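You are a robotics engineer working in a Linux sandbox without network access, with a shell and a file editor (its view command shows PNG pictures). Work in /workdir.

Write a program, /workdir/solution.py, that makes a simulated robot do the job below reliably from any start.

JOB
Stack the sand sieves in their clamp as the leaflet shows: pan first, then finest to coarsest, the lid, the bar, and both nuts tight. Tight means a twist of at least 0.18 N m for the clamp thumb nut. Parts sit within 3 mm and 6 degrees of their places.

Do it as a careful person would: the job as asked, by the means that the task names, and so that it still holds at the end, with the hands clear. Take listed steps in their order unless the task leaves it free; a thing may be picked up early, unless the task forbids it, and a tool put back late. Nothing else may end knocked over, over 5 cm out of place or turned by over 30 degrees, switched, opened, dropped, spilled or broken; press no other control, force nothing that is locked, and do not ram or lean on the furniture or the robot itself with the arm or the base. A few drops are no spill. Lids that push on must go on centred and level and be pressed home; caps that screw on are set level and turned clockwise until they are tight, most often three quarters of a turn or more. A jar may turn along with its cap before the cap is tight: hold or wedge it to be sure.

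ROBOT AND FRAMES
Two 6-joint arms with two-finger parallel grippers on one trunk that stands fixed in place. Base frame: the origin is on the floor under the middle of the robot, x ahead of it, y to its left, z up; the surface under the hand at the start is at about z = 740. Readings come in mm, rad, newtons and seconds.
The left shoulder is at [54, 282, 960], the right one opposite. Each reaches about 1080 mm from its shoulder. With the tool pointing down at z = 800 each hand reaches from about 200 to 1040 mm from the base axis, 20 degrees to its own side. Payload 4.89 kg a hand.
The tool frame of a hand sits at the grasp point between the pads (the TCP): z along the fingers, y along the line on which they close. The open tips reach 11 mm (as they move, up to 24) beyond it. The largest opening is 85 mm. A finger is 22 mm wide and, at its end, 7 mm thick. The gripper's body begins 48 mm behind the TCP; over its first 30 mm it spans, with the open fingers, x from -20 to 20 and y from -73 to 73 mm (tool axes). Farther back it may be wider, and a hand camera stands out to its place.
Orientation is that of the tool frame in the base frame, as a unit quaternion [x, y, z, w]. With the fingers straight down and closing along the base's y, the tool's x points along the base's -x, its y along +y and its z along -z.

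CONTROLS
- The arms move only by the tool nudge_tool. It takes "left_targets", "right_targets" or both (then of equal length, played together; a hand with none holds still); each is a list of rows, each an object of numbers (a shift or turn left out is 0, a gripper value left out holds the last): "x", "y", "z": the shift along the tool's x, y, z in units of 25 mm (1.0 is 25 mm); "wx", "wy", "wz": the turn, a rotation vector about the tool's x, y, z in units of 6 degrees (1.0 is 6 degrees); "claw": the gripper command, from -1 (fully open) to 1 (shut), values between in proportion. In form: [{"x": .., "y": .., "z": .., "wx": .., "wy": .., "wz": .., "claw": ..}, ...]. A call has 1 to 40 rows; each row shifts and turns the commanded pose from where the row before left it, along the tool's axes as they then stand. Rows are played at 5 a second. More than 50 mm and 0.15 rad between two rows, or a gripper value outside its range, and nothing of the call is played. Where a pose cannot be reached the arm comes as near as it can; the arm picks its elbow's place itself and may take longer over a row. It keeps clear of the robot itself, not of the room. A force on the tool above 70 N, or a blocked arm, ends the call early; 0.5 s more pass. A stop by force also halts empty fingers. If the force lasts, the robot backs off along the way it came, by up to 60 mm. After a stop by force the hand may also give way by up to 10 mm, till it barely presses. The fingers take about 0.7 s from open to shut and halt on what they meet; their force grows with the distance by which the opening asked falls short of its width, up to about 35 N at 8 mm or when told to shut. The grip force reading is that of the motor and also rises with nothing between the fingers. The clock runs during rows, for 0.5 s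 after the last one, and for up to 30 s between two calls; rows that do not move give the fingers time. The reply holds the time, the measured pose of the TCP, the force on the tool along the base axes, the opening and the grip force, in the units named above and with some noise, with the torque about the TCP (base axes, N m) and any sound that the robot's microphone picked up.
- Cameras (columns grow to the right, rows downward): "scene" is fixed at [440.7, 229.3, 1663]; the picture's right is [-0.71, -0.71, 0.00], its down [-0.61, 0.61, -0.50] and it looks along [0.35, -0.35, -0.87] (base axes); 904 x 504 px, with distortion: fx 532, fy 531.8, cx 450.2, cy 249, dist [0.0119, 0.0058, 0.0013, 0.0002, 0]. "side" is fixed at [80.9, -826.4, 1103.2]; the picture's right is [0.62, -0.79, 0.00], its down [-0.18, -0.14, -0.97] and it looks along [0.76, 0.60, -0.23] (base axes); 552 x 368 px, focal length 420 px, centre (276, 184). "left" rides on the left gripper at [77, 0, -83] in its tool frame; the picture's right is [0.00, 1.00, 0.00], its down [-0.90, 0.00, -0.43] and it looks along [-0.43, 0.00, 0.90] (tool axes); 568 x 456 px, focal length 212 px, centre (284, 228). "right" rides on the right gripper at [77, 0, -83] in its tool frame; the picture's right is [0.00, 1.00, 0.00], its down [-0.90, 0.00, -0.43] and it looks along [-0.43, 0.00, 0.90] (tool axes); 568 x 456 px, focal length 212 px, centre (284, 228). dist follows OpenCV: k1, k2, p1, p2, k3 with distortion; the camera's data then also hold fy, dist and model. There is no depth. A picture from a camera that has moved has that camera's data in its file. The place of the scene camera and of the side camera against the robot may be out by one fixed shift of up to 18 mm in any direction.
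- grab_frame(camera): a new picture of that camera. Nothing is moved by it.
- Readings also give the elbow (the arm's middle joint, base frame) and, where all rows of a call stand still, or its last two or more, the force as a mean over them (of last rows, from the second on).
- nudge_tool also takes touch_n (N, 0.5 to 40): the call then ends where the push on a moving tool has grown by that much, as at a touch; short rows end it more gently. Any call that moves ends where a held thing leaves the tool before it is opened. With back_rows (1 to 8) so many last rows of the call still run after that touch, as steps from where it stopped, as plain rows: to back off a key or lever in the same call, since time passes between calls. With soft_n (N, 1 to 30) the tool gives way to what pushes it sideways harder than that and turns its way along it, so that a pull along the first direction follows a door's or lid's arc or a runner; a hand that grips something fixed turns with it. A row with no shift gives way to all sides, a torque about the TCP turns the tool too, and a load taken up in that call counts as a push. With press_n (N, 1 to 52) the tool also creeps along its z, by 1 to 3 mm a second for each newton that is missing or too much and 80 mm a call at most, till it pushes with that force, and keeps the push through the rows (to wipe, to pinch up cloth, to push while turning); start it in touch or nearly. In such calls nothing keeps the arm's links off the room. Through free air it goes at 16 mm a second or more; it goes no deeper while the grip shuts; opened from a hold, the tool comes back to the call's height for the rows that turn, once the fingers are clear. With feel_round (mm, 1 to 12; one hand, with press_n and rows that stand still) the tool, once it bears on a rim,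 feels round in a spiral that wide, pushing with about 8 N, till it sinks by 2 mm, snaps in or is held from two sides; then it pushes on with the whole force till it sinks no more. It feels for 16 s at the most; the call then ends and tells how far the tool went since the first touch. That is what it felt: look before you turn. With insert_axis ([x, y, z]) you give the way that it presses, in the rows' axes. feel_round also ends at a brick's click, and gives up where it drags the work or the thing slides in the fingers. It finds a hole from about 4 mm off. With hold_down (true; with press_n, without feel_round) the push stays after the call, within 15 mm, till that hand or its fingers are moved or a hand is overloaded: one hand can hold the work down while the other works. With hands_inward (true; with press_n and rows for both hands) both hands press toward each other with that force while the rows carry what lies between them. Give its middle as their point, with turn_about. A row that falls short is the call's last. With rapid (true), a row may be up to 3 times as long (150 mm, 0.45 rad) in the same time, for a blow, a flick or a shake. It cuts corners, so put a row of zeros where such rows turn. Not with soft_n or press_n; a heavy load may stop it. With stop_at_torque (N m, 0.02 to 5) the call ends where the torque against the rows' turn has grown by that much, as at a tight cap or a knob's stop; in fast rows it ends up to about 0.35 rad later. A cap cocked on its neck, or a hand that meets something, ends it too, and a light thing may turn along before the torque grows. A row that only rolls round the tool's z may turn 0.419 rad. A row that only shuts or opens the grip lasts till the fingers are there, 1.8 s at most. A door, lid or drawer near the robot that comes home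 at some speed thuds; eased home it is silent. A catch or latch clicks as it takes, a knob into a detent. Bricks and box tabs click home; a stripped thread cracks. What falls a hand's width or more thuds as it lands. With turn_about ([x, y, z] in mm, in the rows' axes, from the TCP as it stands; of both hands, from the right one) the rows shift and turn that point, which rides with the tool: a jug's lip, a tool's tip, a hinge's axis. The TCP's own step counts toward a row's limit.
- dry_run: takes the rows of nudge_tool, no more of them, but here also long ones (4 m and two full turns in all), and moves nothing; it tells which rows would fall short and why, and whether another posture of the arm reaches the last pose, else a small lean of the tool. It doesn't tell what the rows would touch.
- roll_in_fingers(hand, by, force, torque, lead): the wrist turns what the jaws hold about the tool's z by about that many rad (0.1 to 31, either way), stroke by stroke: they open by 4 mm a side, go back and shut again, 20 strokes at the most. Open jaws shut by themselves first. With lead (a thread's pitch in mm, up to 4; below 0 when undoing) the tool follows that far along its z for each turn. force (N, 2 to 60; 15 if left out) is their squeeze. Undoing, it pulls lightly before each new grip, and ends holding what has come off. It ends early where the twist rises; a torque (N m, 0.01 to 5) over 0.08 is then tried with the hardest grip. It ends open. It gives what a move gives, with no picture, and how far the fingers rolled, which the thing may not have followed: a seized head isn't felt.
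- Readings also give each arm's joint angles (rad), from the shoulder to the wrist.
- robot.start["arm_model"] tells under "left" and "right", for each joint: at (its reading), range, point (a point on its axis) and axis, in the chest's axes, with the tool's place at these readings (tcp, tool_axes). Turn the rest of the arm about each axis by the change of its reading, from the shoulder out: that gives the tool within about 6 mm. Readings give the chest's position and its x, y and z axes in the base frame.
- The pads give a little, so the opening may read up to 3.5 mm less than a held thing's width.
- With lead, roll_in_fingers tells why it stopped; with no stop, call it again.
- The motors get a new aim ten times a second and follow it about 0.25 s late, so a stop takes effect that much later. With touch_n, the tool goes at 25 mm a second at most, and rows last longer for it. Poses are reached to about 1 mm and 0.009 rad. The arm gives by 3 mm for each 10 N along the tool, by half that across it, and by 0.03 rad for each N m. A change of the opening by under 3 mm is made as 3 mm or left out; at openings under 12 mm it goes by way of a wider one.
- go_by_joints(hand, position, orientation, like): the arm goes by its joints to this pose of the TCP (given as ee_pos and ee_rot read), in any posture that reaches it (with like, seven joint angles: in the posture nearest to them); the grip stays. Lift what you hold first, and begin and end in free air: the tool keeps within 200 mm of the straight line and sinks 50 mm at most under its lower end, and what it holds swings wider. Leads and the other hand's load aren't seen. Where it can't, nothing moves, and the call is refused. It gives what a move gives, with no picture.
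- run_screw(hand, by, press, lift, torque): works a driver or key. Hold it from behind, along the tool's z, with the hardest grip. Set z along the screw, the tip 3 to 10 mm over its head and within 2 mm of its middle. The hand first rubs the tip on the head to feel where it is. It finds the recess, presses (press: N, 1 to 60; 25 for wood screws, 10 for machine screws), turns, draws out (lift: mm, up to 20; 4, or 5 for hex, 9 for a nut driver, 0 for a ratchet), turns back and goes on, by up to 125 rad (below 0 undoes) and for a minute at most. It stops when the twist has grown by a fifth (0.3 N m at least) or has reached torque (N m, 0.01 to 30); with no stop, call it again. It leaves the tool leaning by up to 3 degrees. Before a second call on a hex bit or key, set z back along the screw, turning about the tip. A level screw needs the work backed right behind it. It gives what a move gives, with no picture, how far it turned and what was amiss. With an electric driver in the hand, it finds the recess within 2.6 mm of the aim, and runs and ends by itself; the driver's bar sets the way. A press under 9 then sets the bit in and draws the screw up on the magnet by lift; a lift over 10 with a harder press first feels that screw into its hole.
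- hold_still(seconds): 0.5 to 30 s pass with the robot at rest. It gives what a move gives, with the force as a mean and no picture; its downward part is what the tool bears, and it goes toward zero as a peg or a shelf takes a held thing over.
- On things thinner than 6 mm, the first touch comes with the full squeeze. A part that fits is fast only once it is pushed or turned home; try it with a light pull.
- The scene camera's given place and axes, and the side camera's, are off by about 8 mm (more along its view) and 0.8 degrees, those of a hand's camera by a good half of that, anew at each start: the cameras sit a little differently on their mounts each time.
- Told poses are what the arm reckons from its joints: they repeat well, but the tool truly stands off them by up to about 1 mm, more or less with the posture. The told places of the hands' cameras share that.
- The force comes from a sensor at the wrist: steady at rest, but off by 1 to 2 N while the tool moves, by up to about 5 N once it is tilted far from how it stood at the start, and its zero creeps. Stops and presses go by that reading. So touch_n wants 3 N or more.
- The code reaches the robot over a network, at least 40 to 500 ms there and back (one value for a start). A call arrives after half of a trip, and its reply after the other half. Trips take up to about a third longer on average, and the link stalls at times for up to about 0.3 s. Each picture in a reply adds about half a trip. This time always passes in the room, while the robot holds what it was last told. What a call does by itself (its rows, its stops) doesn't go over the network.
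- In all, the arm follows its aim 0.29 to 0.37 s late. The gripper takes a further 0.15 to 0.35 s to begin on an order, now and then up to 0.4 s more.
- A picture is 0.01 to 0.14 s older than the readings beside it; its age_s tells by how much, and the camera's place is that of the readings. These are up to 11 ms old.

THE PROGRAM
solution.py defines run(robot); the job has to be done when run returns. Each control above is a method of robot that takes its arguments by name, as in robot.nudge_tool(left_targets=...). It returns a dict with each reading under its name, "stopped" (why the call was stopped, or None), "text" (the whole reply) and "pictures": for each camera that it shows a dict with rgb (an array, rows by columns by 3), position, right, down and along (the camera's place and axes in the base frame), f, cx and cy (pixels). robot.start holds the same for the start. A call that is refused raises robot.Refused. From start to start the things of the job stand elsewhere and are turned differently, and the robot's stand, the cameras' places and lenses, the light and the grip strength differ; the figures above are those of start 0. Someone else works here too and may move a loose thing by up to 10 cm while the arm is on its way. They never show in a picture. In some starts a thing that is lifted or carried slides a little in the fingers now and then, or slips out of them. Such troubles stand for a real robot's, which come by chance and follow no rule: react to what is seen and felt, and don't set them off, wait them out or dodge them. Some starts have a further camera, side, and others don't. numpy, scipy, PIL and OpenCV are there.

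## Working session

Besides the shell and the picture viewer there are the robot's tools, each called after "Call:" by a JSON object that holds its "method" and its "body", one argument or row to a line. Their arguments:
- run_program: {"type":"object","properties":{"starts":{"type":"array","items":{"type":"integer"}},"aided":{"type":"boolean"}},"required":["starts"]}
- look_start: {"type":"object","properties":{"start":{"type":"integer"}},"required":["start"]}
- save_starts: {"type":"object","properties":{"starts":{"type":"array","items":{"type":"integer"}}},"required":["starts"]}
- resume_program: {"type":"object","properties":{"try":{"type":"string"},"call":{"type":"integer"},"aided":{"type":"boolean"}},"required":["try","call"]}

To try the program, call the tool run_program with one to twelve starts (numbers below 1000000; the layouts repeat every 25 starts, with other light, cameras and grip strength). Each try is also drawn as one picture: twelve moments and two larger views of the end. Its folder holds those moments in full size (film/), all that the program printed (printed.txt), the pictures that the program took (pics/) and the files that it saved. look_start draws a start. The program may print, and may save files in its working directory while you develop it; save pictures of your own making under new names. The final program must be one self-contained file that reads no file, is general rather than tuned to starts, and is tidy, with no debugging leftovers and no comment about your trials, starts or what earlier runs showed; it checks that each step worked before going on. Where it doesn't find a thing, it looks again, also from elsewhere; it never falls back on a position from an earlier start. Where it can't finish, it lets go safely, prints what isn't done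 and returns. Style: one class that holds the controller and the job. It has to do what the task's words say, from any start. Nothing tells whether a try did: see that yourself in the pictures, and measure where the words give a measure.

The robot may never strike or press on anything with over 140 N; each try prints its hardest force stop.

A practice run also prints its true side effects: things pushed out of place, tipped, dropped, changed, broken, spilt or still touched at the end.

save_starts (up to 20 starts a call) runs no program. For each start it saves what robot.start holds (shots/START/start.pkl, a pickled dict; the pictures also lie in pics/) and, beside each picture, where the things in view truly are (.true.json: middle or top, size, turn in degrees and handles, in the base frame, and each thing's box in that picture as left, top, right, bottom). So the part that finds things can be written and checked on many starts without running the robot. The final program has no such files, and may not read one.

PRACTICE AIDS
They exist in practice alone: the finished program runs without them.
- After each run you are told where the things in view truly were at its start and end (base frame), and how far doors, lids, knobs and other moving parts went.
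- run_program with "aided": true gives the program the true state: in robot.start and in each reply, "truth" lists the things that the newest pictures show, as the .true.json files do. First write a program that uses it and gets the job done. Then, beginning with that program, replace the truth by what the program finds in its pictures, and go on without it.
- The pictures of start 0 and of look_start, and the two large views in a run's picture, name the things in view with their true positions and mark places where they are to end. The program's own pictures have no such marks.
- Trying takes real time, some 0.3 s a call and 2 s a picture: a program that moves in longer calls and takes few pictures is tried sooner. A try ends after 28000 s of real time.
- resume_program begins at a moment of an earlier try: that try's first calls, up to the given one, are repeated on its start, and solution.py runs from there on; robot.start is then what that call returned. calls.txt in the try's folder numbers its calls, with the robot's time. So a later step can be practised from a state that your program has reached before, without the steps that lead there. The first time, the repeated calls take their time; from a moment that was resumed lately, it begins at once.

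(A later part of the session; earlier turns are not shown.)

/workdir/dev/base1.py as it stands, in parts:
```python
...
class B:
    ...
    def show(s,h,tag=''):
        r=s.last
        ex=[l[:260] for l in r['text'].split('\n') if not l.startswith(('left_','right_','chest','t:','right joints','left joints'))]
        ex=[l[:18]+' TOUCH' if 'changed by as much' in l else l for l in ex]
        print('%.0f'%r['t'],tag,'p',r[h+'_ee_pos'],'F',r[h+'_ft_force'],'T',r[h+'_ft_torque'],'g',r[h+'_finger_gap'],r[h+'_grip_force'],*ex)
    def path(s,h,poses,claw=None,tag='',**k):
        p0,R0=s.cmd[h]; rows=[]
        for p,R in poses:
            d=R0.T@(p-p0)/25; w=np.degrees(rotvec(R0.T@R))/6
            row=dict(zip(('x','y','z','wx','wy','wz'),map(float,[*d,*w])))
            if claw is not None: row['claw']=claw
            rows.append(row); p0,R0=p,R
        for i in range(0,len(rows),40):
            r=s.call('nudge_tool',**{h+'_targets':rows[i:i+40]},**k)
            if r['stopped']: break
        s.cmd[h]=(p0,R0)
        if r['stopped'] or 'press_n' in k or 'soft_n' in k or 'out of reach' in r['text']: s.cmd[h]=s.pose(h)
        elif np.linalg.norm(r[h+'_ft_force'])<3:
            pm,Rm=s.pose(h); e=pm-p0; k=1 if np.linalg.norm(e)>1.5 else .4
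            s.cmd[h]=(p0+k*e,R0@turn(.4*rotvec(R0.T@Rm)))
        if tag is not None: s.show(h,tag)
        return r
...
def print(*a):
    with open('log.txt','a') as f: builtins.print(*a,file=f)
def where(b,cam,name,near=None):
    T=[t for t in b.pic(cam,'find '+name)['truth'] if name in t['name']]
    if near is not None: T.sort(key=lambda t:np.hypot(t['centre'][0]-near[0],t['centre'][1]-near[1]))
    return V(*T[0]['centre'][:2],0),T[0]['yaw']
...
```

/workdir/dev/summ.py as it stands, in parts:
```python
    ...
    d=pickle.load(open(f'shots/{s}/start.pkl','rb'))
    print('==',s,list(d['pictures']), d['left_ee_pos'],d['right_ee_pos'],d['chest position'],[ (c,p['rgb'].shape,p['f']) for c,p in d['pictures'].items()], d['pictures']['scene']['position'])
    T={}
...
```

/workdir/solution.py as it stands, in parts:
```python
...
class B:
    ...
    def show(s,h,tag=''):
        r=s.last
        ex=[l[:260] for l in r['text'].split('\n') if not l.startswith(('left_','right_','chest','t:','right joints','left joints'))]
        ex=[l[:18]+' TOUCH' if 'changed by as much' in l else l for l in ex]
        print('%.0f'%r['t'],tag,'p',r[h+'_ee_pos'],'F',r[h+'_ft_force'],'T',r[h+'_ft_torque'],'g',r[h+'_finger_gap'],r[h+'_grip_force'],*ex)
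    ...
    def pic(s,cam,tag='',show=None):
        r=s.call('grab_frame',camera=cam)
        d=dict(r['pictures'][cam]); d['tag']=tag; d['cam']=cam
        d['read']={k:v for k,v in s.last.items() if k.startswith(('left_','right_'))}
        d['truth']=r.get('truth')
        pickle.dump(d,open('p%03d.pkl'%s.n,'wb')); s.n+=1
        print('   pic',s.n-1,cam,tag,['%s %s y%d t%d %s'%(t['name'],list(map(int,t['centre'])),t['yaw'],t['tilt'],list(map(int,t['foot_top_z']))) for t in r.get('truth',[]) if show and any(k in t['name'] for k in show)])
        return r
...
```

View /workdir/pics/m.png

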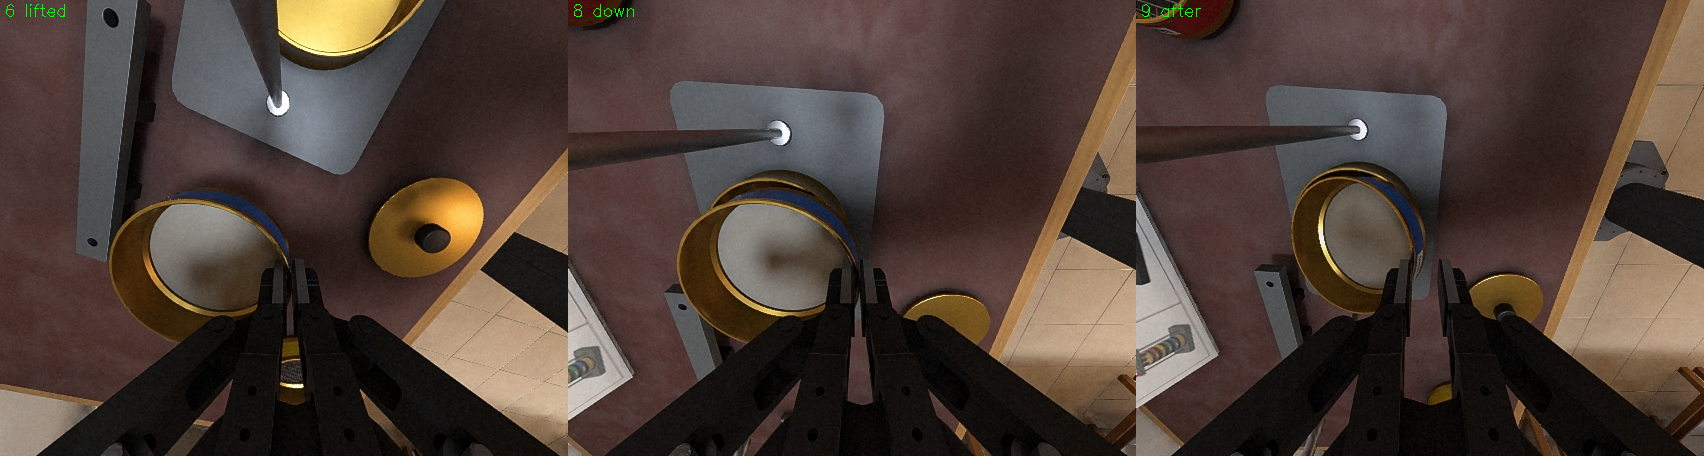

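```bash
cd /workdir; mkdir -p src; cat > src/a_head.py <<'E'
"""Stack the sand sieves in their clamp: pan, sieves from fine to coarse, lid, bar and both nuts.

Lengths are in mm and angles in degrees unless a name says otherwise. A pose is a pair of a
position and a rotation matrix; a part's own frame stands at the middle of its underside.
"""
from types import SimpleNamespace as Record

import cv2
import numpy as np
from scipy import ndimage
from scipy.spatial.transform import Rotation

# The kit.
TABLE_Z = 740.0
RINGS = ("pan", "blue", "green", "yellow", "red")  # pan, then 0.25, 0.5, 2 and 4 mm mesh
NUTS = ("first nut", "second nut")
RING_RADIUS, RING_HEIGHT, RING_PITCH, WALL_RADIUS = 51.0, 34.0, 28.0, 48.5
LID_RADIUS, LID_TOP, KNOB_RADIUS, KNOB_TOP = 50.0, 8.0, 12.0, 27.0
BAR_HALF, BAR_UNDERSIDE, BAR_TOP = (90.0, 12.0), 22.0, 34.0
NUT_RADIUS, NUT_HEIGHT = 14.0, 14.0
PLATE_HALF, PLATE_TOP, RECESS_FLOOR = (100.0, 68.0), 18.0, 12.0
ROD_OFFSET, ROD_RADIUS, ROD_TOP = 75.0, 3.0, 202.0

# How each kind of part is held: height of the finger tips, opening before and after, gap when held.
HOLDS = {
    "ring": Record(floor=15.0, opening=24.0, release=14.0, gap=(1.5, 7.0)),
    "lid": Record(floor=12.0, opening=44.0, release=36.0, gap=(20.0, 26.5)),
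    "bar": Record(floor=22.0, opening=44.0, release=36.0, gap=(20.0, 26.5)),
    "nut": Record(floor=2.5, opening=44.0, release=38.0, gap=(24.0, 30.0)),
}

# The robot.
HANDS = ("right", "left")
UPPER_ARM, FOREARM, WRIST_OFFSET, WRIST_LINK, TOOL_LENGTH = 425.0, 392.0, 134.0, 100.0, 242.0
TIP, PAD_HALF, FULL_OPENING = 24.0, 11.0, 85.0
UP = np.array([0.0, 0.0, 1.0])
DOWN = np.diag([-1.0, 1.0, -1.0])


def vec(*values):
    return np.array(values, float)


def norm(v):
    return np.linalg.norm(v, axis=-1)


def unit(v):
    return v / np.maximum(norm(v), 1e-9)[..., None]


def turn(rotation_vector):
    return Rotation.from_rotvec(rotation_vector).as_matrix()


def turn_vector(matrix):
    return Rotation.from_matrix(matrix).as_rotvec()


def spin(yaw):
    return turn(np.radians(yaw)[..., None] * UP)


def yaw_of(matrix):
    """The turn about the vertical that is left of a rotation once its tilt is taken out."""
    return np.degrees(np.arctan2(matrix[..., 1, 0] - matrix[..., 0, 1], matrix[..., 0, 0] + matrix[..., 1, 1]))


def tilt_of(matrix):
    return np.degrees(np.arccos(np.clip(matrix[2, 2], -1, 1)))


def compose(a, b):
    return a[0] + a[1] @ b[0], a[1] @ b[1]


def inverse(a):
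    return -a[1].T @ a[0], a[1].T


def raised(pose, height):
    return pose[0] + height * UP, pose[1]


def circle(radius, z, count, x=0.0, y=0.0):
    a = np.linspace(0, 2 * np.pi, count, endpoint=False)
    return np.stack([x + radius * np.cos(a), y + radius * np.sin(a), np.full(count, z)], -1)


def kind_of(name):
    return "ring" if name in RINGS else "nut" if name in NUTS else name


E
cat > src/b_motion.py <<'E'
class SieveStacker:
    """The controller and the job."""

    def __init__(self, robot):
        self.robot = robot
        self.state = robot.start
        chest, axes = vec(*self.state["chest position"]), np.array(self.state["chest axes"])
        self.shoulder = {h: chest + vec(*self.state["arm_model"][h]["point"][0]) @ axes for h in HANDS}
        self.aim = {h: self.pose(h) for h in HANDS}
        self.load = {h: None for h in HANDS}
        self.parts = {}
        self.stacked = []
        self.clamp = None
        self.clutter = np.zeros((0, 3))

    # ------------------------------------------------------------------ moving

    def pose(self, hand):
        return vec(*self.state[hand + "_ee_pos"]), Rotation.from_quat(self.state[hand + "_ee_rot"]).as_matrix()

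    def force(self, hand):
        return vec(*self.state[hand + "_ft_force"])

    def torque(self, hand):
        return vec(*self.state[hand + "_ft_torque"])

    def gap(self, hand):
        return self.state[hand + "_finger_gap"]

    def rest(self, seconds=0.6):
        self.state = self.robot.hold_still(seconds=seconds)

    def play(self, hand, poses, opening=None, free=True, **options):
        """Lead the tool through the poses, one row each; tells why it was stopped, if it was."""
        rows, last = [], self.aim[hand]
        for pose in poses:
            shift, rotation = compose(inverse(last), pose)
            values = [*shift / 25.0, *np.degrees(turn_vector(rotation)) / 6.0]
            rows.append(dict(zip(("x", "y", "z", "wx", "wy", "wz"), map(float, values))))
            last = pose
        if opening is not None:
            rows[0]["claw"] = float(np.clip(1 - 2 * opening / FULL_OPENING, -1, 1))
        for i in range(0, len(rows), 40):
            self.state = self.robot.nudge_tool(**{hand + "_targets": rows[i:i + 40]}, **options)
            if self.state["stopped"] or "out of reach" in self.state["text"]:
                self.aim[hand] = self.pose(hand)
                return self.state["stopped"] or "out of reach"
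        if free:
            shift, rotation = compose(inverse(last), self.pose(hand))
            angle = turn_vector(rotation)
            last = compose(last, (shift * (1.0 if norm(shift) > 1.5 else 0.5),
                                  turn(angle * (1.0 if norm(angle) > 0.01 else 0.5))))
        self.aim[hand] = last
        return None

    @staticmethod
    def line(start, end, step=40.0, angle=7.0):
        """Poses from one to another; yaw and tilt are blended apart, so the wrist never rolls the long way."""
        yaws = [yaw_of(pose[1] @ DOWN) for pose in (start, end)]
        tilts = [turn_vector(pose[1] @ DOWN @ spin(yaw).T) for pose, yaw in zip((start, end), yaws)]
        swing = abs(yaws[1] - yaws[0]) + np.degrees(norm(tilts[1] - tilts[0]))
        count = int(max(1, np.ceil(norm(end[0] - start[0]) / step), np.ceil(swing / angle)))
        s = np.arange(1, count + 1) / count
        points = start[0] + s[:, None] * (end[0] - start[0])
        rotations = turn(tilts[0] + s[:, None] * (tilts[1] - tilts[0])) @ spin(yaws[0] + s * (yaws[1] - yaws[0])) @ DOWN
        return list(zip(points, rotations))

    def move(self, hand, pose, step=20.0, **options):
        return self.play(hand, self.line(self.aim[hand], pose, step), **options)

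    def settle(self, hand, pose, within=0.6):
        """Go to a pose in free air and take out what the arm is off by."""
        for _ in range(4):
            self.move(hand, pose)
            if norm(self.pose(hand)[0] - pose[0]) < within:
                break

    def grip(self, hand, opening):
        self.play(hand, [self.aim[hand]] * 3, opening, free=False)

    def travel(self, hand, goal, opening=None):
        """Go to a pose by the shortest of a few detours that is in reach and clear of everything."""
        start = self.aim[hand]
        ends = self.judge(hand, np.array([start[0], goal[0]]), np.array([start[1], goal[1]]), opening)
        want_room, want_slack = min(30.0, ends.room.min() - 2), min(10.0, ends.slack.min() - 1)

        def via(pose, height, back):
            inward = unit((self.shoulder[hand] - pose[0]) * (1, 1, 0))
            return raised((pose[0] + back * inward, pose[1]), max(0.0, TABLE_Z + height - pose[0][2]))

        routes = [[start, via(start, h0, b0), via(goal, h1, b1), goal]
                  for h0, h1 in ((0, 0), (150, 150), (285, 0), (0, 285), (285, 285), (330, 330))
                  for b0 in (0, 60, 150, 260) for b1 in (0, 60, 150, 260)]
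        routes.sort(key=lambda r: sum(norm(b[0] - a[0]) for a, b in zip(r, r[1:])))
        best, best_room = None, 2.0
        for route in routes:
            legs = [(a, b) for a, b in zip(route, route[1:]) if norm(b[0] - a[0]) > 0 or a is route[1]]
            fine = [pose for a, b in legs for pose in self.line(a, b, 15.0, 5.0)]
            verdict = self.judge(hand, *map(np.array, zip(*fine)), opening)
            if verdict.slack.min() >= want_slack and verdict.room.min() > best_room:
                best, best_room = legs, verdict.room.min()
                if best_room >= want_room:
                    break
        if best is None:
            return "no clear way"
        step = 30.0 if self.load[hand] else 42.0
        poses = [pose for a, b in best for pose in self.line(a, b, step) + [b]]
        return self.play(hand, poses, opening)

    def park(self, hand):
        goal = (self.shoulder[hand] + vec(400, 0, 90), DOWN)
        if norm(self.aim[hand][0] - goal[0]) > 20:
            self.travel(hand, goal)

    # ------------------------------------------------------------------ reach and room

    @staticmethod
    def hand_balls(opening):
        """Balls (x, y, z, radius) in the tool frame that cover the hand; the first twelve are the fingers."""
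        half = opening / 2
        back = 13.0 * (opening / FULL_OPENING) ** 3
        balls = [(x, s * (half + 4), z - back, 7) for x in (-5, 5) for s in (-1, 1) for z in (18, 6, -8)]
        for s in (-1, 1):
            balls += [(0, s * (half + 14), -24 - back, 17), (0, s * (32 + 0.65 * half), -42, 19),
                      (0, s * (44 + 0.3 * half), -62, 21)]
        balls += [(0, 0, -72, 28), (84, 0, -95, 21), (56, 0, -108, 11), (-40, 0, -96, 27)]
        balls += [(0, 0, z, 41) for z in (-115, -140, -165, -190, -215)] + [(0, 0, -TOOL_LENGTH, 55)]
        return np.array(balls, float)

    @staticmethod
    def part_balls(kind):
        if kind == "bar":
            return np.array([(x, 0, 17, 20) for x in np.linspace(-75, 75, 9)])
        if kind == "nut":
            return np.array([(0, 0, 7, 15.0)])
        return np.column_stack([circle(35, 17, 12), np.full(12, 19.0)])

    def arm_balls(self, hand, points, rotations):
        """For tool poses: the arm's length to spare, the wrist's roll, and balls that cover wrist and forearm."""
        side = 1.0 if hand == "right" else -1.0
        shoulder, axis = self.shoulder[hand], rotations[:, :, 2]
        wrist = points - TOOL_LENGTH * axis
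        out = wrist - shoulder
        heading = np.arctan2(out[:, 1], out[:, 0]) - side * np.arcsin(WRIST_OFFSET / norm(out[:, :2]).clip(150))
        across = np.stack([-np.sin(heading), np.cos(heading), 0 * heading], -1)
        link = unit(np.cross(axis, across))
        knuckle = wrist - WRIST_LINK * link
        end = knuckle - side * WRIST_OFFSET * across
        span = norm(end - shoulder)
        along = unit(end - shoulder)
        run = ((span ** 2 + UPPER_ARM ** 2 - FOREARM ** 2) / (2 * span)).clip(0, UPPER_ARM)
        elbow = shoulder + run[:, None] * along + np.sqrt(UPPER_ARM ** 2 - run ** 2)[:, None] * np.cross(along, across)
        roll = np.degrees(np.arccos(np.clip(-(link * rotations[:, :, 0]).sum(-1), -1, 1)))
        centres = [knuckle, (wrist + knuckle) / 2, (knuckle + end) / 2]
        centres += [end + s * (elbow - end) for s in np.linspace(0, 0.8, 7)]
        return UPPER_ARM + FOREARM - span, roll, np.stack(centres, 1), np.full(len(centres), 60.0)

    def stack_height(self):
        """The height over the table at which the next part comes to rest."""
        rings = sum(name in RINGS for name in self.stacked)
        return (RECESS_FLOOR + RING_PITCH * rings + LID_TOP * ("lid" in self.stacked)
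                + BAR_TOP * ("bar" in self.stacked))

    def obstacles(self, without=None):
        """Upright blocks with round corners: (name, pose, half sizes, corner radius, top)."""
        blocks = []
        for name, pose in self.parts.items():
            if name != without:
                kind, flat = kind_of(name), (vec(*pose[0][:2], TABLE_Z), spin(yaw_of(pose[1])))
                half, radius, top = {"ring": ((0, 0), RING_RADIUS, RING_HEIGHT), "lid": ((0, 0), LID_RADIUS, LID_TOP),
                                     "bar": (BAR_HALF, 0, BAR_TOP), "nut": ((0, 0), NUT_RADIUS, NUT_HEIGHT)}[kind]
                blocks.append((name, flat, half, radius, top + pose[0][2] - TABLE_Z))
                if kind == "lid":
                    blocks.append((name, flat, half, KNOB_RADIUS, KNOB_TOP + pose[0][2] - TABLE_Z))
        if self.clamp is not None:
            blocks.append(("plate", self.clamp, PLATE_HALF, 0, PLATE_TOP))
            blocks.append(("stack", self.clamp, (0, 0), RING_RADIUS, min(self.stack_height() + 6, 180.0)))
            if "bar" in self.stacked:
                blocks.append(("stack", self.clamp, BAR_HALF, 0, self.stack_height()))
            for side in (-1, 1):
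                rod = (self.rod(side), self.clamp[1])
                blocks.append(("rod", rod, (0, 0), *((NUT_RADIUS, ROD_TOP + 8) if "bar" in self.stacked
                                                     else (ROD_RADIUS, ROD_TOP))))
        return blocks

    def rod(self, side):
        return self.clamp[0] + side * ROD_OFFSET * self.clamp[1][:, 0]

    @staticmethod
    def distance(points, block):
        _, (origin, rotation), half, radius, top = block
        local = (points - origin) @ rotation
        flat = np.abs(local[..., :2]) - half
        aside = np.hypot(flat[..., 0].clip(0), flat[..., 1].clip(0)) + flat.max(-1).clip(None, 0) - radius
        above = local[..., 2] - top
        return np.hypot(aside.clip(0), above.clip(0)) + np.maximum(aside, above).clip(None, 0)

    def judge(self, hand, points, rotations, opening=None, without=None, beside=()):
        """Reach to spare, roll and free room at tool poses. The fingers may be close to the blocks in beside."""
        balls = self.hand_balls(self.gap(hand) if opening is None else opening)
        load = self.load[hand]
        if load and not beside:
            held = self.part_balls(load.kind)
            balls = np.vstack([balls, np.column_stack([load.seat[0] + held[:, :3] @ load.seat[1].T, held[:, 3]])])
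        slack, roll, arm, arm_radii = self.arm_balls(hand, points, rotations)
        centres = np.concatenate([points[:, None] + balls[:, :3] @ rotations.transpose(0, 2, 1), arm], 1)
        radii = np.concatenate([balls[:, 3], arm_radii])
        room = (centres[..., 2] - radii - TABLE_Z)[:, 12 * ("table" in beside):].min(1)
        for block in self.obstacles(without):
            room = np.minimum(room, (self.distance(centres, block) - radii)[:, 12 * (block[0] in beside):].min(1))
        return Record(slack=slack, roll=roll, room=room)

    # ------------------------------------------------------------------ choosing grasps

    @staticmethod
    def grasp(kind, lean, side=1):
        """The tool's pose in the part's frame. It may lean about the line on which the fingers close."""
        rotation = turn(vec(0, -np.radians(lean), 0)) @ DOWN
        offset = 5.0 * np.clip(lean / 30.0, -1, 1)
        height = HOLDS[kind].floor + (PAD_HALF - abs(offset)) * abs(np.sin(np.radians(lean)))
        pinch = vec(0, side * WALL_RADIUS if kind == "ring" else 0, height)
        return pinch - rotation @ vec(offset, 0, TIP), rotation

    def grasps(self, kind):
        """All ways to hold a kind of part, each with a cost that grows with its lean."""
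        return [Record(lean=lean, pose=self.grasp(kind, lean, side),
                       cost=abs(lean) / 15 + (lean / 30) ** 2 + (lean < 0))
                for lean in (0, 10, 20, 30, 38, 46, -15, -30, -45) for side in ((1, -1) if kind == "ring" else (1,))]

    def site_costs(self, hand, name, origin, yaws, lifts, beside):
        """What it costs to have the part at a place, for each grasp and yaw; infinite where that can't be done."""
        kind, spins, costs = kind_of(name), spin(np.asarray(yaws, float)), []
        for grasp in self.grasps(kind):
            points = (origin + spins @ grasp.pose[0])[:, None] + np.outer(lifts, UP)
            rotations = np.repeat(spins @ grasp.pose[1], len(lifts), 0)
            verdict = self.judge(hand, points.reshape(-1, 3), rotations, HOLDS[kind].opening, name, beside)
            slack, room = (v.reshape(len(yaws), -1).min(1) for v in (verdict.slack, verdict.room))
            roll = verdict.roll.reshape(len(yaws), -1).max(1)
            cost = ((35 - slack).clip(0) / 12) ** 2 + ((28 - room).clip(0) / 8) ** 2 + (roll / 110) ** 2
            possible = (slack > 8) & (room > 4) & (roll < 160) & (abs(yaw_of(spins)) < 172)
            costs.append(np.where(possible, cost, np.inf))
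        return np.array(costs)

    def table_costs(self, hand, name, pose):
        yaws = yaw_of(pose[1]) + vec(0, 180) if name == "bar" else np.arange(-165.0, 166, 15)
        return yaws, self.site_costs(hand, name, pose[0], yaws, (0, 20, 45, 70), ("table",))

    def stack_costs(self, hand, name, origin):
        kind = kind_of(name)
        yaws = yaw_of(self.clamp[1]) + vec(0, 180) if kind == "bar" else np.arange(-170.0, 171, 10)
        lifts = np.linspace(0, self.entry_height(kind), 8 if kind == "ring" else 3)
        beside = ("table", "plate", "stack") + (("rod",) if kind == "nut" else ())
        costs = self.site_costs(hand, name, origin, yaws, lifts, beside)
        if kind == "nut":
            strokes = [np.roll(np.pad(costs, ((0, 0), (9, 0)), constant_values=np.inf), k, 1)[:, 9:] for k in range(9)]
            costs = np.mean(strokes, 0)
        return yaws, costs

    def entry_height(self, kind):
        """How far over its place a part is brought in, to be clear of the rods."""
        return ROD_TOP + 18 - self.stack_height() - (BAR_UNDERSIDE - 6 if kind == "bar" else 0)

    def best_transfer(self, hand, name, source, target):
        grasps = self.grasps(kind_of(name))
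        total = source[1].min(1) + target[1].min(1) + [grasp.cost for grasp in grasps]
        i = int(np.argmin(total))
        return Record(hand=hand, cost=total[i], grasp=grasps[i].pose, lean=grasps[i].lean, spot=None,
                      pick_yaw=source[0][np.argmin(source[1][i])], place_yaw=target[0][np.argmin(target[1][i])])

    def free_spots(self, name):
        """Places on the table, within reach of both arms, where a part can be set down; the roomiest first."""
        xs, ys = np.meshgrid(np.arange(600.0, 960, 20), np.arange(-560.0, 300, 20))
        origins = np.column_stack([xs.ravel(), ys.ravel(), np.full(xs.size, TABLE_Z)])
        balls, spots = self.part_balls(kind_of(name)), []
        for yaw in (range(0, 180, 30) if name == "bar" else (0,)):
            points = origins[:, None] + (balls[:, :3] * (1, 1, 0)) @ spin(yaw).T
            room = np.min([self.distance(points, block) for block in self.obstacles(name)], 0)
            room = (np.minimum(room, self.table_room(points)) - balls[:, 3]).min(1)
            spots += [(origin, yaw, min(r, 45.0)) for origin, r in zip(origins, room) if r > 14]
        return spots

    def plan(self, name, origin):
        """Choose hand and grasp to bring a part to its place, or else to a spot from which that can be done."""
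        picks = {h: self.table_costs(h, name, self.parts[name]) for h in HANDS}
        places = {h: self.stack_costs(h, name, origin) for h in HANDS}
        best = min((self.best_transfer(h, name, picks[h], places[h]) for h in HANDS), key=lambda t: t.cost)
        if best.cost < 7:
            return best
        lean_costs = [grasp.cost for grasp in self.grasps(kind_of(name))]
        first = min(HANDS, key=lambda h: np.min(picks[h][1].min(1) + lean_costs))
        second = min(HANDS, key=lambda h: np.min(places[h][1].min(1) + lean_costs))

        def promise(spot):
            stretch = sum(max(0.0, norm((spot[0] - self.shoulder[h])[:2]) - 850) for h in (first, second))
            return 0.3 * stretch - spot[2] + 0.01 * norm(spot[0] - self.parts[name][0])

        tried = []
        for spot, yaw, room in sorted(self.free_spots(name), key=promise):
            if any(norm(spot - other) < 50 and yaw == other_yaw for other, other_yaw in tried):
                continue
            tried.append((spot, yaw))
            pose = (spot, spin(yaw))
            leg = self.best_transfer(first, name, picks[first], self.table_costs(first, name, pose))
            onward = self.best_transfer(second, name, self.table_costs(second, name, pose), places[second])
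            leg.cost += onward.cost + 4 + (45 - room) / 15
            leg.spot = spot
            if leg.cost < best.cost:
                best = leg
            if len(tried) >= (40 if name == "bar" or not np.isfinite(best.cost) else 5):
                break
        return best if np.isfinite(best.cost) else None

E
cat > dev/common.py <<'E'
import pickle,json,glob,sys,time
import numpy as np
NAMES={'catch pan':'pan','blue sieve':'blue','green sieve':'green','yellow sieve':'yellow','red sieve':'red','sieve lid':'lid','clamp bar':'bar','sieve clamp':'clamp'}
def truth_of(s):
    T={}
    for f in glob.glob(f'/workdir/shots/{s}/pics/*.true.json'):
        for t in json.load(open(f))['things']: T[(t['name'],tuple(t['centre']))]=t
    return list(T.values())
def load(*parts):
    import types
    m=types.ModuleType('sol'); src=''.join(open(f).read() for f in (parts or sorted(glob.glob('/workdir/src/*.py'))))
    open('/tmp/sol.py','w').write(src)
    exec(compile(src,'/tmp/sol.py','exec'),m.__dict__); return m
E
cat > dev/tplan.py <<'E'
from common import *
m=load(); globals().update({k:v for k,v in m.__dict__.items() if not k.startswith('__')})
SieveStacker.table_room=lambda s,p:p[...,0]-s.edge
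for s in range(20):
    J=SieveStacker(Record(start=pickle.load(open(f'/workdir/shots/{s}/start.pkl','rb'))))
    nuts=list(NUTS)
    for t in truth_of(s):
        n=NAMES.get(t['name']) or nuts.pop(0); P=(vec(*t['centre'][:2],740),spin(t['yaw']))
        if n=='clamp': J.clamp=P
        else: J.parts[n]=P
    J.edge=min(p[0][0]-(51 if kind_of(n) in('ring','lid') else 14) for n,p in J.parts.items())
    t0=time.time(); out=[]
    for n in RINGS+('lid','bar')+NUTS:
        o=(J.clamp[0] if n not in NUTS else J.rod(1 if n==NUTS[0] else -1))+J.stack_height()*UP
        txt=n[:3]+':'
        for k in range(3):
            p=J.plan(n,o)
            if p is None: txt+='NONE'; break
            txt+='%s%d(%.0f)'%(p.hand[0].upper(),p.lean,p.cost)
            if p.spot is None: break
            J.parts[n]=(p.spot,spin(p.place_yaw))
        del J.parts[n]; J.stacked.append(n); out.append(txt)
    print(s,*out,'%.0fs'%(time.time()-t0))
E
cd dev; python3 tplan.py
```

```text
0 pan:R0(1) blu:R0(1) gre:R0(1) yel:R0(1) red:R0(0) lid:R0(0) bar:NONE fir:R38(4) sec:R10(1) 4s
1 pan:R10(1) blu:L30(3) gre:R10(1) yel:R0(1) red:R0(0) lid:L30(4) bar:R10(1) fir:R20(2) sec:R0(0) 3s
2 pan:R0(0) blu:L38(5) gre:R0(0) yel:R0(1) red:R10(1) lid:R0(0) bar:R0(0) fir:R30(3) sec:R0(0) 3s
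3 pan:R0(0) blu:R0(1) gre:R0(0) yel:R0(1) red:R0(0) lid:R0(0) bar:R0(1) fir:R10(1) sec:R0(0) 3s
4 pan:R0(1) blu:R0(1) gre:R0(1) yel:R0(0) red:R0(0) lid:R0(0) bar:R0(1) fir:R20(3) sec:R10(1) 3s
5 pan:R0(0) blu:R0(1) gre:R0(0) yel:L20(2) red:R0(0) lid:R10(1) bar:R0(2) fir:R10(1) sec:R0(0) 3s
6 pan:R0(1) blu:R20(2) gre:R0(1) yel:R0(0) red:R0(0) lid:L38(4) bar:R10(1) fir:R0(0) sec:R10(2) 3s
7 pan:R10(1) blu:L38(4) gre:R10(1) yel:R30(4) red:R0(0) lid:R10(1) bar:R10(1) fir:R30(3) sec:R0(0) 3s
8 pan:R0(1) blu:R20(3) gre:R0(1) yel:R0(1) red:R0(0) lid:R0(0) bar:R20(6) fir:R0(0) sec:R0(2) 3s
9 pan:R0(0) blu:R10(2) gre:R0(0) yel:R0(0) red:R0(0) lid:R10(1) bar:R10(1) fir:R0(0) sec:R10(2) 3s
10 pan:R0(1) blu:R30(3) gre:R0(1) yel:R0(1) red:R0(0) lid:R10(1) bar:R30(6) fir:L10(6)R10(1) sec:R10(1) 3s
11 pan:R0(1) blu:R0(1) gre:R0(1) yel:R20(2) red:R0(0) lid:R0(0) bar:R0(1) fir:R38(5) sec:R0(0) 3s
12 pan:R10(1) blu:R10(1) gre:R10(1) yel:R10(1) red:R0(0) lid:R10(1) bar:R10(1) fir:R20(2) sec:R0(0) 3s
13 pan:R10(1) blu:R10(1) gre:R10(1) yel:R10(1) red:R0(1) lid:R10(1) bar:R10(2) fir:L20(6)R0(0) sec:R20(3) 3s
14 pan:R0(1) blu:R0(1) gre:R0(1) yel:R0(0) red:R0(0) lid:R0(0) bar:R0(1) fir:R20(2) sec:R0(0) 3s
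15 pan:R0(1) blu:L30(3) gre:R0(1) yel:R20(2) red:R10(1) lid:R0(0) bar:R20(4) fir:L0(4)R0(0) sec:R0(0) 3s
16 pan:R10(1) blu:R30(3) gre:R10(1) yel:R20(2) red:R10(1) lid:R10(1) bar:R30(4) fir:R38(4) sec:R10(1) 3s
17 pan:R10(1) blu:R10(1) gre:R10(1) yel:R10(1) red:R0(1) lid:L38(4) bar:R10(2) fir:L38(5) sec:R0(0) 3s
18 pan:R0(0) blu:R0(0) gre:R0(0) yel:R30(3) red:R0(0) lid:R0(0) bar:R0(1) fir:R30(3) sec:R0(0) 3s
19 pan:R0(1) blu:R0(1) gre:R0(1) yel:R0(0) red:R0(0) lid:R10(1) bar:R20(3) fir:R30(3) sec:R0(0) 3s
```

```bash
cd /workdir; python3 - <<'E'
s=open('src/b_motion.py').read()
a=s.index("    def grasps(self, kind):"); b=s.index("    def site_costs")
s=s[:a]+'''    def grasps(self, kind):
        """All ways to hold a kind of part, each with a cost that grows with its lean."""
        found = [Record(lean=lean, cant=0, pose=self.grasp(kind, lean, side),
                        cost=abs(lean) / 15 + (lean / 30) ** 2 + (lean < 0))
                 for lean in (0, 10, 20, 30, 38, 46, -15, -30, -45) for side in ((1, -1) if kind == "ring" else (1,))]
        if kind == "bar":  # a far bar can be fetched by two opposite edges
            for lean in (0, 20):
                for cant in (-35, -25, -15, 15, 25, 35):
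                    rotation = turn(vec(np.radians(cant), 0, 0)) @ self.grasp(kind, lean)[1]
                    pose = ((BAR_UNDERSIDE + BAR_TOP) / 2 * UP - rotation @ vec(0, 0, TIP - 10), rotation)
                    found.append(Record(lean=lean, cant=cant, pose=pose, cost=5 + lean / 20 + abs(cant) / 20))
        return found

'''+s[b:]
s=s.replace("""        if kind == "nut":
            strokes""","""        costs[[grasp.cant != 0 for grasp in self.grasps(kind)]] = np.inf
        if kind == "nut":
            strokes""")
open('src/b_motion.py','w').write(s)
E
cat > dev/x_aided.py <<'E'

import pickle, builtins
NAMES={'catch pan':'pan','blue sieve':'blue','green sieve':'green','yellow sieve':'yellow','red sieve':'red','sieve lid':'lid','clamp bar':'bar','sieve clamp':'clamp'}
def log(*a):
    with open('log.txt','a') as f: builtins.print(*a,file=f)
class X(SieveStacker):
    n=0
    def table_room(s,p): return p[...,0]-s.edge
    def show(s,h,tag=''):
        r=s.state
        ex=[l[:300] for l in r['text'].split('\n') if not l.startswith(('left_','right_','chest','t:','right joints','left joints'))]
        ex=[l[:18]+' TOUCH' if 'force on the tool changed by as much' in l else l for l in ex]
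        log('%.0f'%r['t'],tag,'p',r[h+'_ee_pos'],'yaw %.0f'%yaw_of(s.pose(h)[1]@DOWN),'F',r[h+'_ft_force'],'T',r[h+'_ft_torque'],'g',r[h+'_finger_gap'],*ex)
    def pic(s,cam,tag='',show=None):
        r=s.robot.grab_frame(camera=cam)
        d=dict(r['pictures'][cam]); d['tag']=tag; d['cam']=cam
        d['read']={k:v for k,v in s.state.items() if k.startswith(('left_','right_'))}
        d['truth']=r.get('truth'); d['stacked']=list(s.stacked)
        pickle.dump(d,open('p%03d.pkl'%s.n,'wb')); s.n+=1
        if show: log('   pic',s.n-1,cam,tag,['%s %s y%d t%d'%(t['name'],list(map(int,t['centre'])),t['yaw'],t['tilt']) for t in r.get('truth',[]) if any(k.split()[-1] in t['name'] for k in show if k!='C') or ('C' in show and t['name']=='sieve clamp')])
        return r['truth']
    def take(s,T):
        for t in T:
            P=(vec(*t['centre'][:2],740),spin(t['yaw'])); n=NAMES.get(t['name'])
            if 'nut' in t['name']:
                if t['centre'][2]>760: continue
                n=min([k for k in NUTS if k not in s.stacked],key=lambda k:norm(s.parts[k][0]-P[0]) if k in s.parts else 120)
            if n=='clamp': s.clamp=P
            elif n and n not in s.stacked: s.parts[n]=P
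    def begin(s):
        for h in HANDS:
            for p,y in ({'right':[((800,-600),-20),((760,-400),0),((800,-200),20),((740,-200),70),((740,-200),-60)],'left':[((800,200),0),((740,80),-40),((700,100),40)]})[h]:
                s.move(h,(vec(*p,1030),spin(y)@DOWN),40,opening=85); s.take(s.pic(h,'survey'))
            s.park(h)
        s.take(s.pic('scene'))
        s.edge=min(p[0][0]-(51 if kind_of(n) in('ring','lid') else 14) for n,p in s.parts.items())
    def fetch(s,name,origin):
        kind=kind_of(name); H=HOLDS[kind]
        while True:
            p=s.plan(name,origin()); h=p.hand; log('PLAN',name,h,p.lean,p.pick_yaw,p.place_yaw,p.spot)
            s.park([k for k in HANDS if k!=h][0])
            g=compose((s.parts[name][0],spin(p.pick_yaw)),p.grasp); old=s.parts[name][0]
            log(s.travel(h,raised(g,70),H.opening) or 'ok'); s.take(s.pic(h,'pre70 '+name))
            if norm(s.parts[name][0]-old)>2: log('MOVED'); continue
            s.settle(h,raised(g,30)); s.take(s.pic(h,'pre30 '+name))
            if norm(s.parts[name][0]-old)>2: log('MOVED2'); s.move(h,raised(g,70)); continue
            s.move(h,g,8); s.pic(h,'pre0 '+name); s.grip(h,0); s.show(h,'gripped')
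            s.load[h]=Record(kind=kind,seat=inverse(p.grasp)); del s.parts[name]
            s.move(h,raised(g,70)); s.rest(); s.show(h,'lifted'); s.pic(h,'lifted '+name,[name])
            if p.spot is None: return p
            g=compose((p.spot,spin(p.place_yaw)),p.grasp)
            log(s.travel(h,raised(g,70)) or 'ok'); s.settle(h,raised(g,10)); s.move(h,raised(g,-5),1,touch_n=4); s.show(h,'relay')
            s.grip(h,H.release); s.load[h]=None; s.move(h,raised(g,70)); s.take(s.pic(h,'relayed',[name]))
    def put(s,name,off=(0,0,0)):
        kind=kind_of(name); H=HOLDS[kind]
        origin=lambda:s.clamp[0]+s.stack_height()*UP+off
        p=s.fetch(name,origin); h=p.hand
        g=compose((origin(),spin(p.place_yaw)),p.grasp); e=s.entry_height(kind)
        log(s.travel(h,raised(g,e)) or 'ok'); s.pic(h,'entry '+name); s.settle(h,raised(g,e-8 if kind=='bar' else 14)); s.pic(h,'hover '+name,[name])
        s.move(h,raised(g,-6),1,touch_n=4); s.show(h,'down (want %.1f)'%g[0][2]); s.pic(h,'down '+name,[name])
        s.grip(h,H.release); s.load[h]=None; s.move(h,raised(g,e)); s.stacked.append(name); s.take(s.pic(h,'after '+name,[name,'C']))
E
cat src/*.py dev/x_aided.py > solution.py; cat >> solution.py <<'E'
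def run(robot):
    s=X(robot); s.begin()
    for n,off in zip(RINGS+('lid','bar'),[(0,0,0),(0,0,0),(1,0,0),(0,1,0),(-1,0,0),(0,0,0),(0,0,0)]): s.put(n,off)
    for k in range(3): s.pic(['scene','side','right'][k])
E
```

```text
(no output)
```

Call:
{"method": "run_program", "body": {
  "starts": [0,7],
  "aided": true
}}

```text
start 0: the program ran to its end; ended at 287 s after 191 calls; force stops 0; side effects: none; picture: runs/009_start0/film.png
truly, at the start (base frame, mm): sieve clamp middle [865.0, -200.0, 841.0], turned -90.0 degrees; catch pan middle [722.0, -262.0, 757.0], turned 5.0 degrees; blue sieve middle [883.0, -27.0, 757.0], turned 89.0 degrees; green sieve middle [898.0, -658.0, 757.0], turned 59.0 degrees; yellow sieve middle [757.0, 136.0, 757.0], turned -60.0 degrees; red sieve middle [985.0, -386.0, 757.0], turned 164.0 degrees; sieve lid middle [719.0, -80.0, 753.0], turned 82.0 degrees; clamp bar middle [977.0, -62.0, 757.0], turned 85.0 degrees; clamp thumb nut middle [915.0, 125.0, 747.0], turned -102.0 degrees; clamp thumb nut middle [884.0, -390.0, 747.0], turned 132.0 degrees
truly, at the end (base frame, mm): sieve clamp middle [872.0, -200.0, 841.0], turned -94.0 degrees; catch pan middle [873.0, -199.0, 769.0], turned 90.0 degrees; blue sieve middle [873.0, -199.0, 796.0], turned 100.0 degrees; green sieve middle [873.0, -199.0, 823.0], turned 160.0 degrees; yellow sieve middle [872.0, -199.0, 850.0], turned -43.0 degrees; red sieve middle [872.0, -200.0, 877.0], turned -179.0 degrees; sieve lid middle [873.0, -200.0, 900.0], turned 93.0 degrees; clamp bar middle [863.0, -199.0, 914.0], turned -88.0 degrees; clamp thumb nut middle [915.0, 125.0, 747.0], turned -102.0 degrees; clamp thumb nut middle [884.0, -390.0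, 747.0], turned 132.0 degrees; sieve leaflet middle [1190.0, -197.0, 873.0], turned -95.0 degrees

start 7: the program ran to its end; ended at 246 s after 185 calls; force stops 0; side effects: none; picture: runs/009_start7/film.png
truly, at the start (base frame, mm): sieve clamp middle [887.0, -148.0, 841.0], turned 2.0 degrees; catch pan middle [721.0, -322.0, 757.0], turned 99.0 degrees; blue sieve middle [999.0, 85.0, 757.0], turned -83.0 degrees; green sieve middle [745.0, -529.0, 757.0], turned -157.0 degrees; yellow sieve middle [838.0, 250.0, 757.0], turned 122.0 degrees; red sieve middle [941.0, -329.0, 757.0], turned -94.0 degrees; sieve lid middle [752.0, 8.0, 753.0], turned 87.0 degrees; clamp bar middle [697.0, -154.0, 757.0], turned -122.0 degrees; clamp thumb nut middle [874.0, 18.0, 747.0], turned -159.0 degrees; clamp thumb nut middle [895.0, -585.0, 747.0], turned 130.0 degrees
truly, at the end (base frame, mm): sieve clamp middle [921.0, -161.0, 841.0], turned 8.0 degrees; catch pan middle [920.0, -161.0, 769.0], turned 118.0 degrees; blue sieve middle [921.0, -161.0, 796.0], turned -102.0 degrees; green sieve middle [923.0, -160.0, 823.0], turned -124.0 degrees; yellow sieve middle [924.0, -160.0, 850.0], turned 34.0 degrees; red sieve middle [925.0, -160.0, 877.0], turned -94.0 degrees; sieve lid middle [924.0, -160.0, 904.0], turned 86.0 degrees; clamp bar middle [812.0, -68.0, 757.0], turned -142.0 degrees; clamp thumb nut middle [874.0, 18.0, 747.0], turned -159.0 degrees; clamp thumb nut middle [895.0, -585.0, 747.0], turned 130.0 degrees; sieve leaflet middle [1160.0, -264.0, 873.0], turned -86.0 degrees
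```

```bash
cd /workdir; ls runs; grep -hv '^ok\|lifted\|pic.*down' runs/009_start0/log.txt | sed 's/T \[[^]]*\]//'| cut -c1-150;  grep -hv '^ok\|lifted\|pic.*down\|gripped' runs/010_start7/log.txt | sed 's/T \[[^]]*\]//'| cut -c1-150
```

```text
003_start0
004_start0
005_start0
006_start0
007_start0
008_start0
009_start0
009_start7
PLAN pan right 0 0.0 90.0 None
38 gripped p [721.9, -213.4, 779.4] yaw -0 F [0.3, -0.3, 0.2]  g 4.0
   pic 14 right hover pan ['catch pan [865, -200, 782] y94 t0']
54 down (want 791.0) p [817.0, -200.0, 791.1] yaw 90 F [0.3, -0.3, 0.8]  g 4.0 stopped in row 18  TOUCH
   pic 16 right after pan ['sieve clamp [865, -200, 841] y-90 t0', 'catch pan [865, -200, 769] y94 t0']
PLAN blue right 0 75.0 90.0 None
68 gripped p [836.5, -14.9, 779.1] yaw 75 F [0.1, 0.0, 0.3]  g 3.1
   pic 22 right hover blue ['blue sieve [865, -200, 811] y104 t0']
86 down (want 819.0) p [817.3, -199.7, 817.9] yaw 90 F [-0.1, -0.5, 0.9]  g 3.1 stopped in row 19  TOUCH
   pic 24 right after blue ['sieve clamp [865, -200, 841] y-90 t0', 'blue sieve [866, -199, 796] y104 t0']
PLAN green right 0 -15.0 90.0 None
103 gripped p [910.2, -610.9, 779.0] yaw -15 F [0.0, 0.2, 1.0]  g 4.0
   pic 30 right hover green ['green sieve [866, -200, 839] y164 t0']
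122 down (want 847.0) p [817.4, -199.9, 845.0] yaw 90 F [-0.1, -0.1, 0.5]  g 4.0 stopped in row 19  TOUCH
   pic 32 right after green ['sieve clamp [865, -200, 841] y-90 t0', 'green sieve [866, -200, 823] y164 t0']
PLAN yellow right 0 60.0 80.0 None
139 gripped p [715.5, 160.0, 779.3] yaw 60 F [0.5, -0.2, 0.9]  g 3.7
   pic 38 right hover yellow ['yellow sieve [865, -198, 867] y-39 t0']
155 down (want 875.0) p [817.3, -190.8, 872.3] yaw 80 F [0.4, -0.3, 0.5]  g 3.7 stopped in row 21  TOUCH
   pic 40 right after yellow ['sieve clamp [865, -200, 841] y-90 t0', 'yellow sieve [865, -198, 850] y-39 t0']
PLAN red right 0 -60.0 -40.0 None
173 gripped p [943.0, -410.5, 779.0] yaw -60 F [-0.2, 0.0, 0.6]  g 4.3
   pic 46 right hover red ['red sieve [864, -199, 894] y-176 t0']
190 down (want 903.0) p [832.5, -237.1, 899.1] yaw -40 F [-0.1, -0.1, 1.0]  g 4.3 stopped in row 20  TOUCH
   pic 48 right after red ['sieve clamp [865, -200, 841] y-90 t0', 'red sieve [864, -199, 877] y-176 t0']
PLAN lid right 0 15.0 30.0 None
202 gripped p [719.0, -80.3, 776.2] yaw 15 F [-0.1, -0.6, 0.2]  g 23.6
   pic 54 right hover lid ['sieve lid [865, -200, 920] y98 t0']
216 down (want 928.0) p [865.6, -199.9, 923.0] yaw 30 F [-0.5, -0.2, 1.1]  g 23.6 stopped in row 21  TOUCH
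   pic 56 right after lid ['sieve clamp [865, -200, 841] y-90 t0', 'sieve lid [866, -199, 900] y98 t0']
PLAN bar left 20 265.0 330.0 [800.  60. 740.]
236 gripped p [970.1, -56.2, 778.3] yaw -101 F [1.4, 0.0, 1.4]  g 26.4
250 relay p [792.3, 56.0, 778.3] yaw -36 F [1.0, -0.4, 0.6]  g 26.4 stopped in row 14  TOUCH
   pic 61 left relayed ['clamp bar [800, 58, 757] y150 t0']
PLAN bar right 0 330.0 90.00000000000001 None
267 gripped p [800.0, 57.8, 785.1] yaw -30 F [-0.2, 0.0, 0.0]  g 23.9
no clear way
   pic 67 right hover bar ['clamp bar [865, -200, 954] y-90 t0']
283 down (want 946.0) p [865.4, -200.1, 964.6] yaw 90 F [-0.3, 0.0, 0.6]  g 23.9 stopped in row 21  TOUCH
   pic 69 right after bar ['sieve clamp [872, -200, 841] y-94 t0', 'clamp bar [863, -199, 914] y-88 t0']grep: runs/010_start7/log.txt: No such file or directory
```

```bash
cd /workdir; grep -hv '^ok\|lifted\|pic.*down\|gripped' runs/009_start7/log.txt | sed 's/T \[[^]]*\]//'| cut -c1-150 | head -27; python3 - <<'E'
s=open('src/b_motion.py').read()
s=s.replace("np.array([(x, 0, 17, 20) for x in np.linspace(-75, 75, 9)])","np.array([(x, 0, 28, 15) for x in np.linspace(-80, 80, 11)] + [(-33, 0, 12, 15), (33, 0, 12, 15)])")
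open('src/b_motion.py','w').write(s)
s=open('src/a_head.py').read()
s=s.replace("51.0, 34.0, 28.0, 48.5","51.0, 34.0, 27.0, 48.5").replace("50.0, 8.0, 12.0, 27.0","50.0, 9.0, 12.0, 27.0")
open('src/a_head.py','w').write(s)
E
cat src/*.py dev/x_aided.py > solution.py; cat >> solution.py <<'E'
def run(robot):
    s=X(robot); s.begin()
    for n in RINGS+('lid','bar'): s.put(n)
    for k in range(3): s.pic(['scene','side','right'][k])
    side=max((-1,1),key=lambda k:norm(s.rod(k)-s.shoulder['right']))
    name=min(NUTS,key=lambda k:s.parts[k][0][1])
    origin=lambda:s.rod(side)+s.stack_height()*UP
    p=s.fetch(name,origin); h=p.hand
    g=compose((origin(),spin(p.place_yaw)),p.grasp)
    log(s.travel(h,raised(g,45))); s.settle(h,raised(g,17)); s.pic(h,'hover nut',['nut','C']); s.show(h); log(g)
E
```

```text
PLAN pan right 10 0.0 10.0 None
   pic 14 right hover pan ['catch pan [887, -148, 782] y110 t0']
55 down (want 792.5) p [892.8, -196.1, 792.9] yaw 10 F [-0.2, 0.7, 1.0]  g 3.6 stopped in row 17  TOUCH
   pic 16 right after pan ['sieve clamp [887, -148, 841] y2 t0', 'catch pan [887, -148, 769] y110 t0']
PLAN blue left 38 -15.0 -40.0 None
   pic 22 left hover blue ['blue sieve [885, -146, 812] y-111 t2']
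91 down (want 820.7) p [910.5, -104.0, 820.1] yaw -40 F [0.6, -0.1, 1.2]  g 5.1 stopped in row 19  TOUCH
   pic 24 left after blue ['sieve clamp [887, -148, 841] y2 t0', 'blue sieve [886, -147, 796] y-110 t0']
PLAN green right 10 -30.0 10.0 None
MOVED2
PLAN green right 10 -15.0 10.0 None
   pic 32 right hover green ['green sieve [888, -148, 840] y-133 t1']
131 down (want 848.5) p [893.6, -197.3, 846.6] yaw 10 F [-0.1, 0.6, 1.4]  g 4.0 stopped in row 20  TOUCH
   pic 34 right after green ['sieve clamp [887, -148, 841] y2 t0', 'green sieve [888, -149, 823] y-132 t0']
PLAN yellow right 30 60.0 -40.0 None
   pic 40 right hover yellow ['yellow sieve [887, -147, 869] y22 t1']
162 down (want 877.3) p [912.4, -104.6, 880.0] yaw -40 F [-1.2, 0.2, 1.4]  g 4.8 stopped in row 16  TOUCH
   pic 42 right after yellow ['sieve clamp [887, -148, 841] y2 t0', 'yellow sieve [888, -148, 850] y26 t0']
PLAN red right 0 -15.0 -20.0 None
   pic 48 right hover red ['red sieve [886, -149, 895] y-99 t0']
190 down (want 903.0) p [869.6, -194.4, 906.0] yaw -20 F [-0.2, 0.7, 0.8]  g 2.9 stopped in row 15  TOUCH
   pic 50 right after red ['sieve clamp [887, -148, 841] y2 t0', 'red sieve [888, -147, 877] y-102 t0']
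PLAN lid right 10 15.0 10.0 None
   pic 56 right hover lid ['sieve lid [886, -149, 919] y81 t0']
218 down (want 929.5) p [884.6, -148.7, 931.0] yaw 10 F [-0.7, 0.2, -0.7]  g 23.9 stopped in row 16  TOUCH
   pic 58 right after lid ['sieve clamp [887, -148, 841] y2 t0', 'sieve lid [887, -148, 904] y80 t7']
PLAN bar right 10 58.0 2.0 None
```

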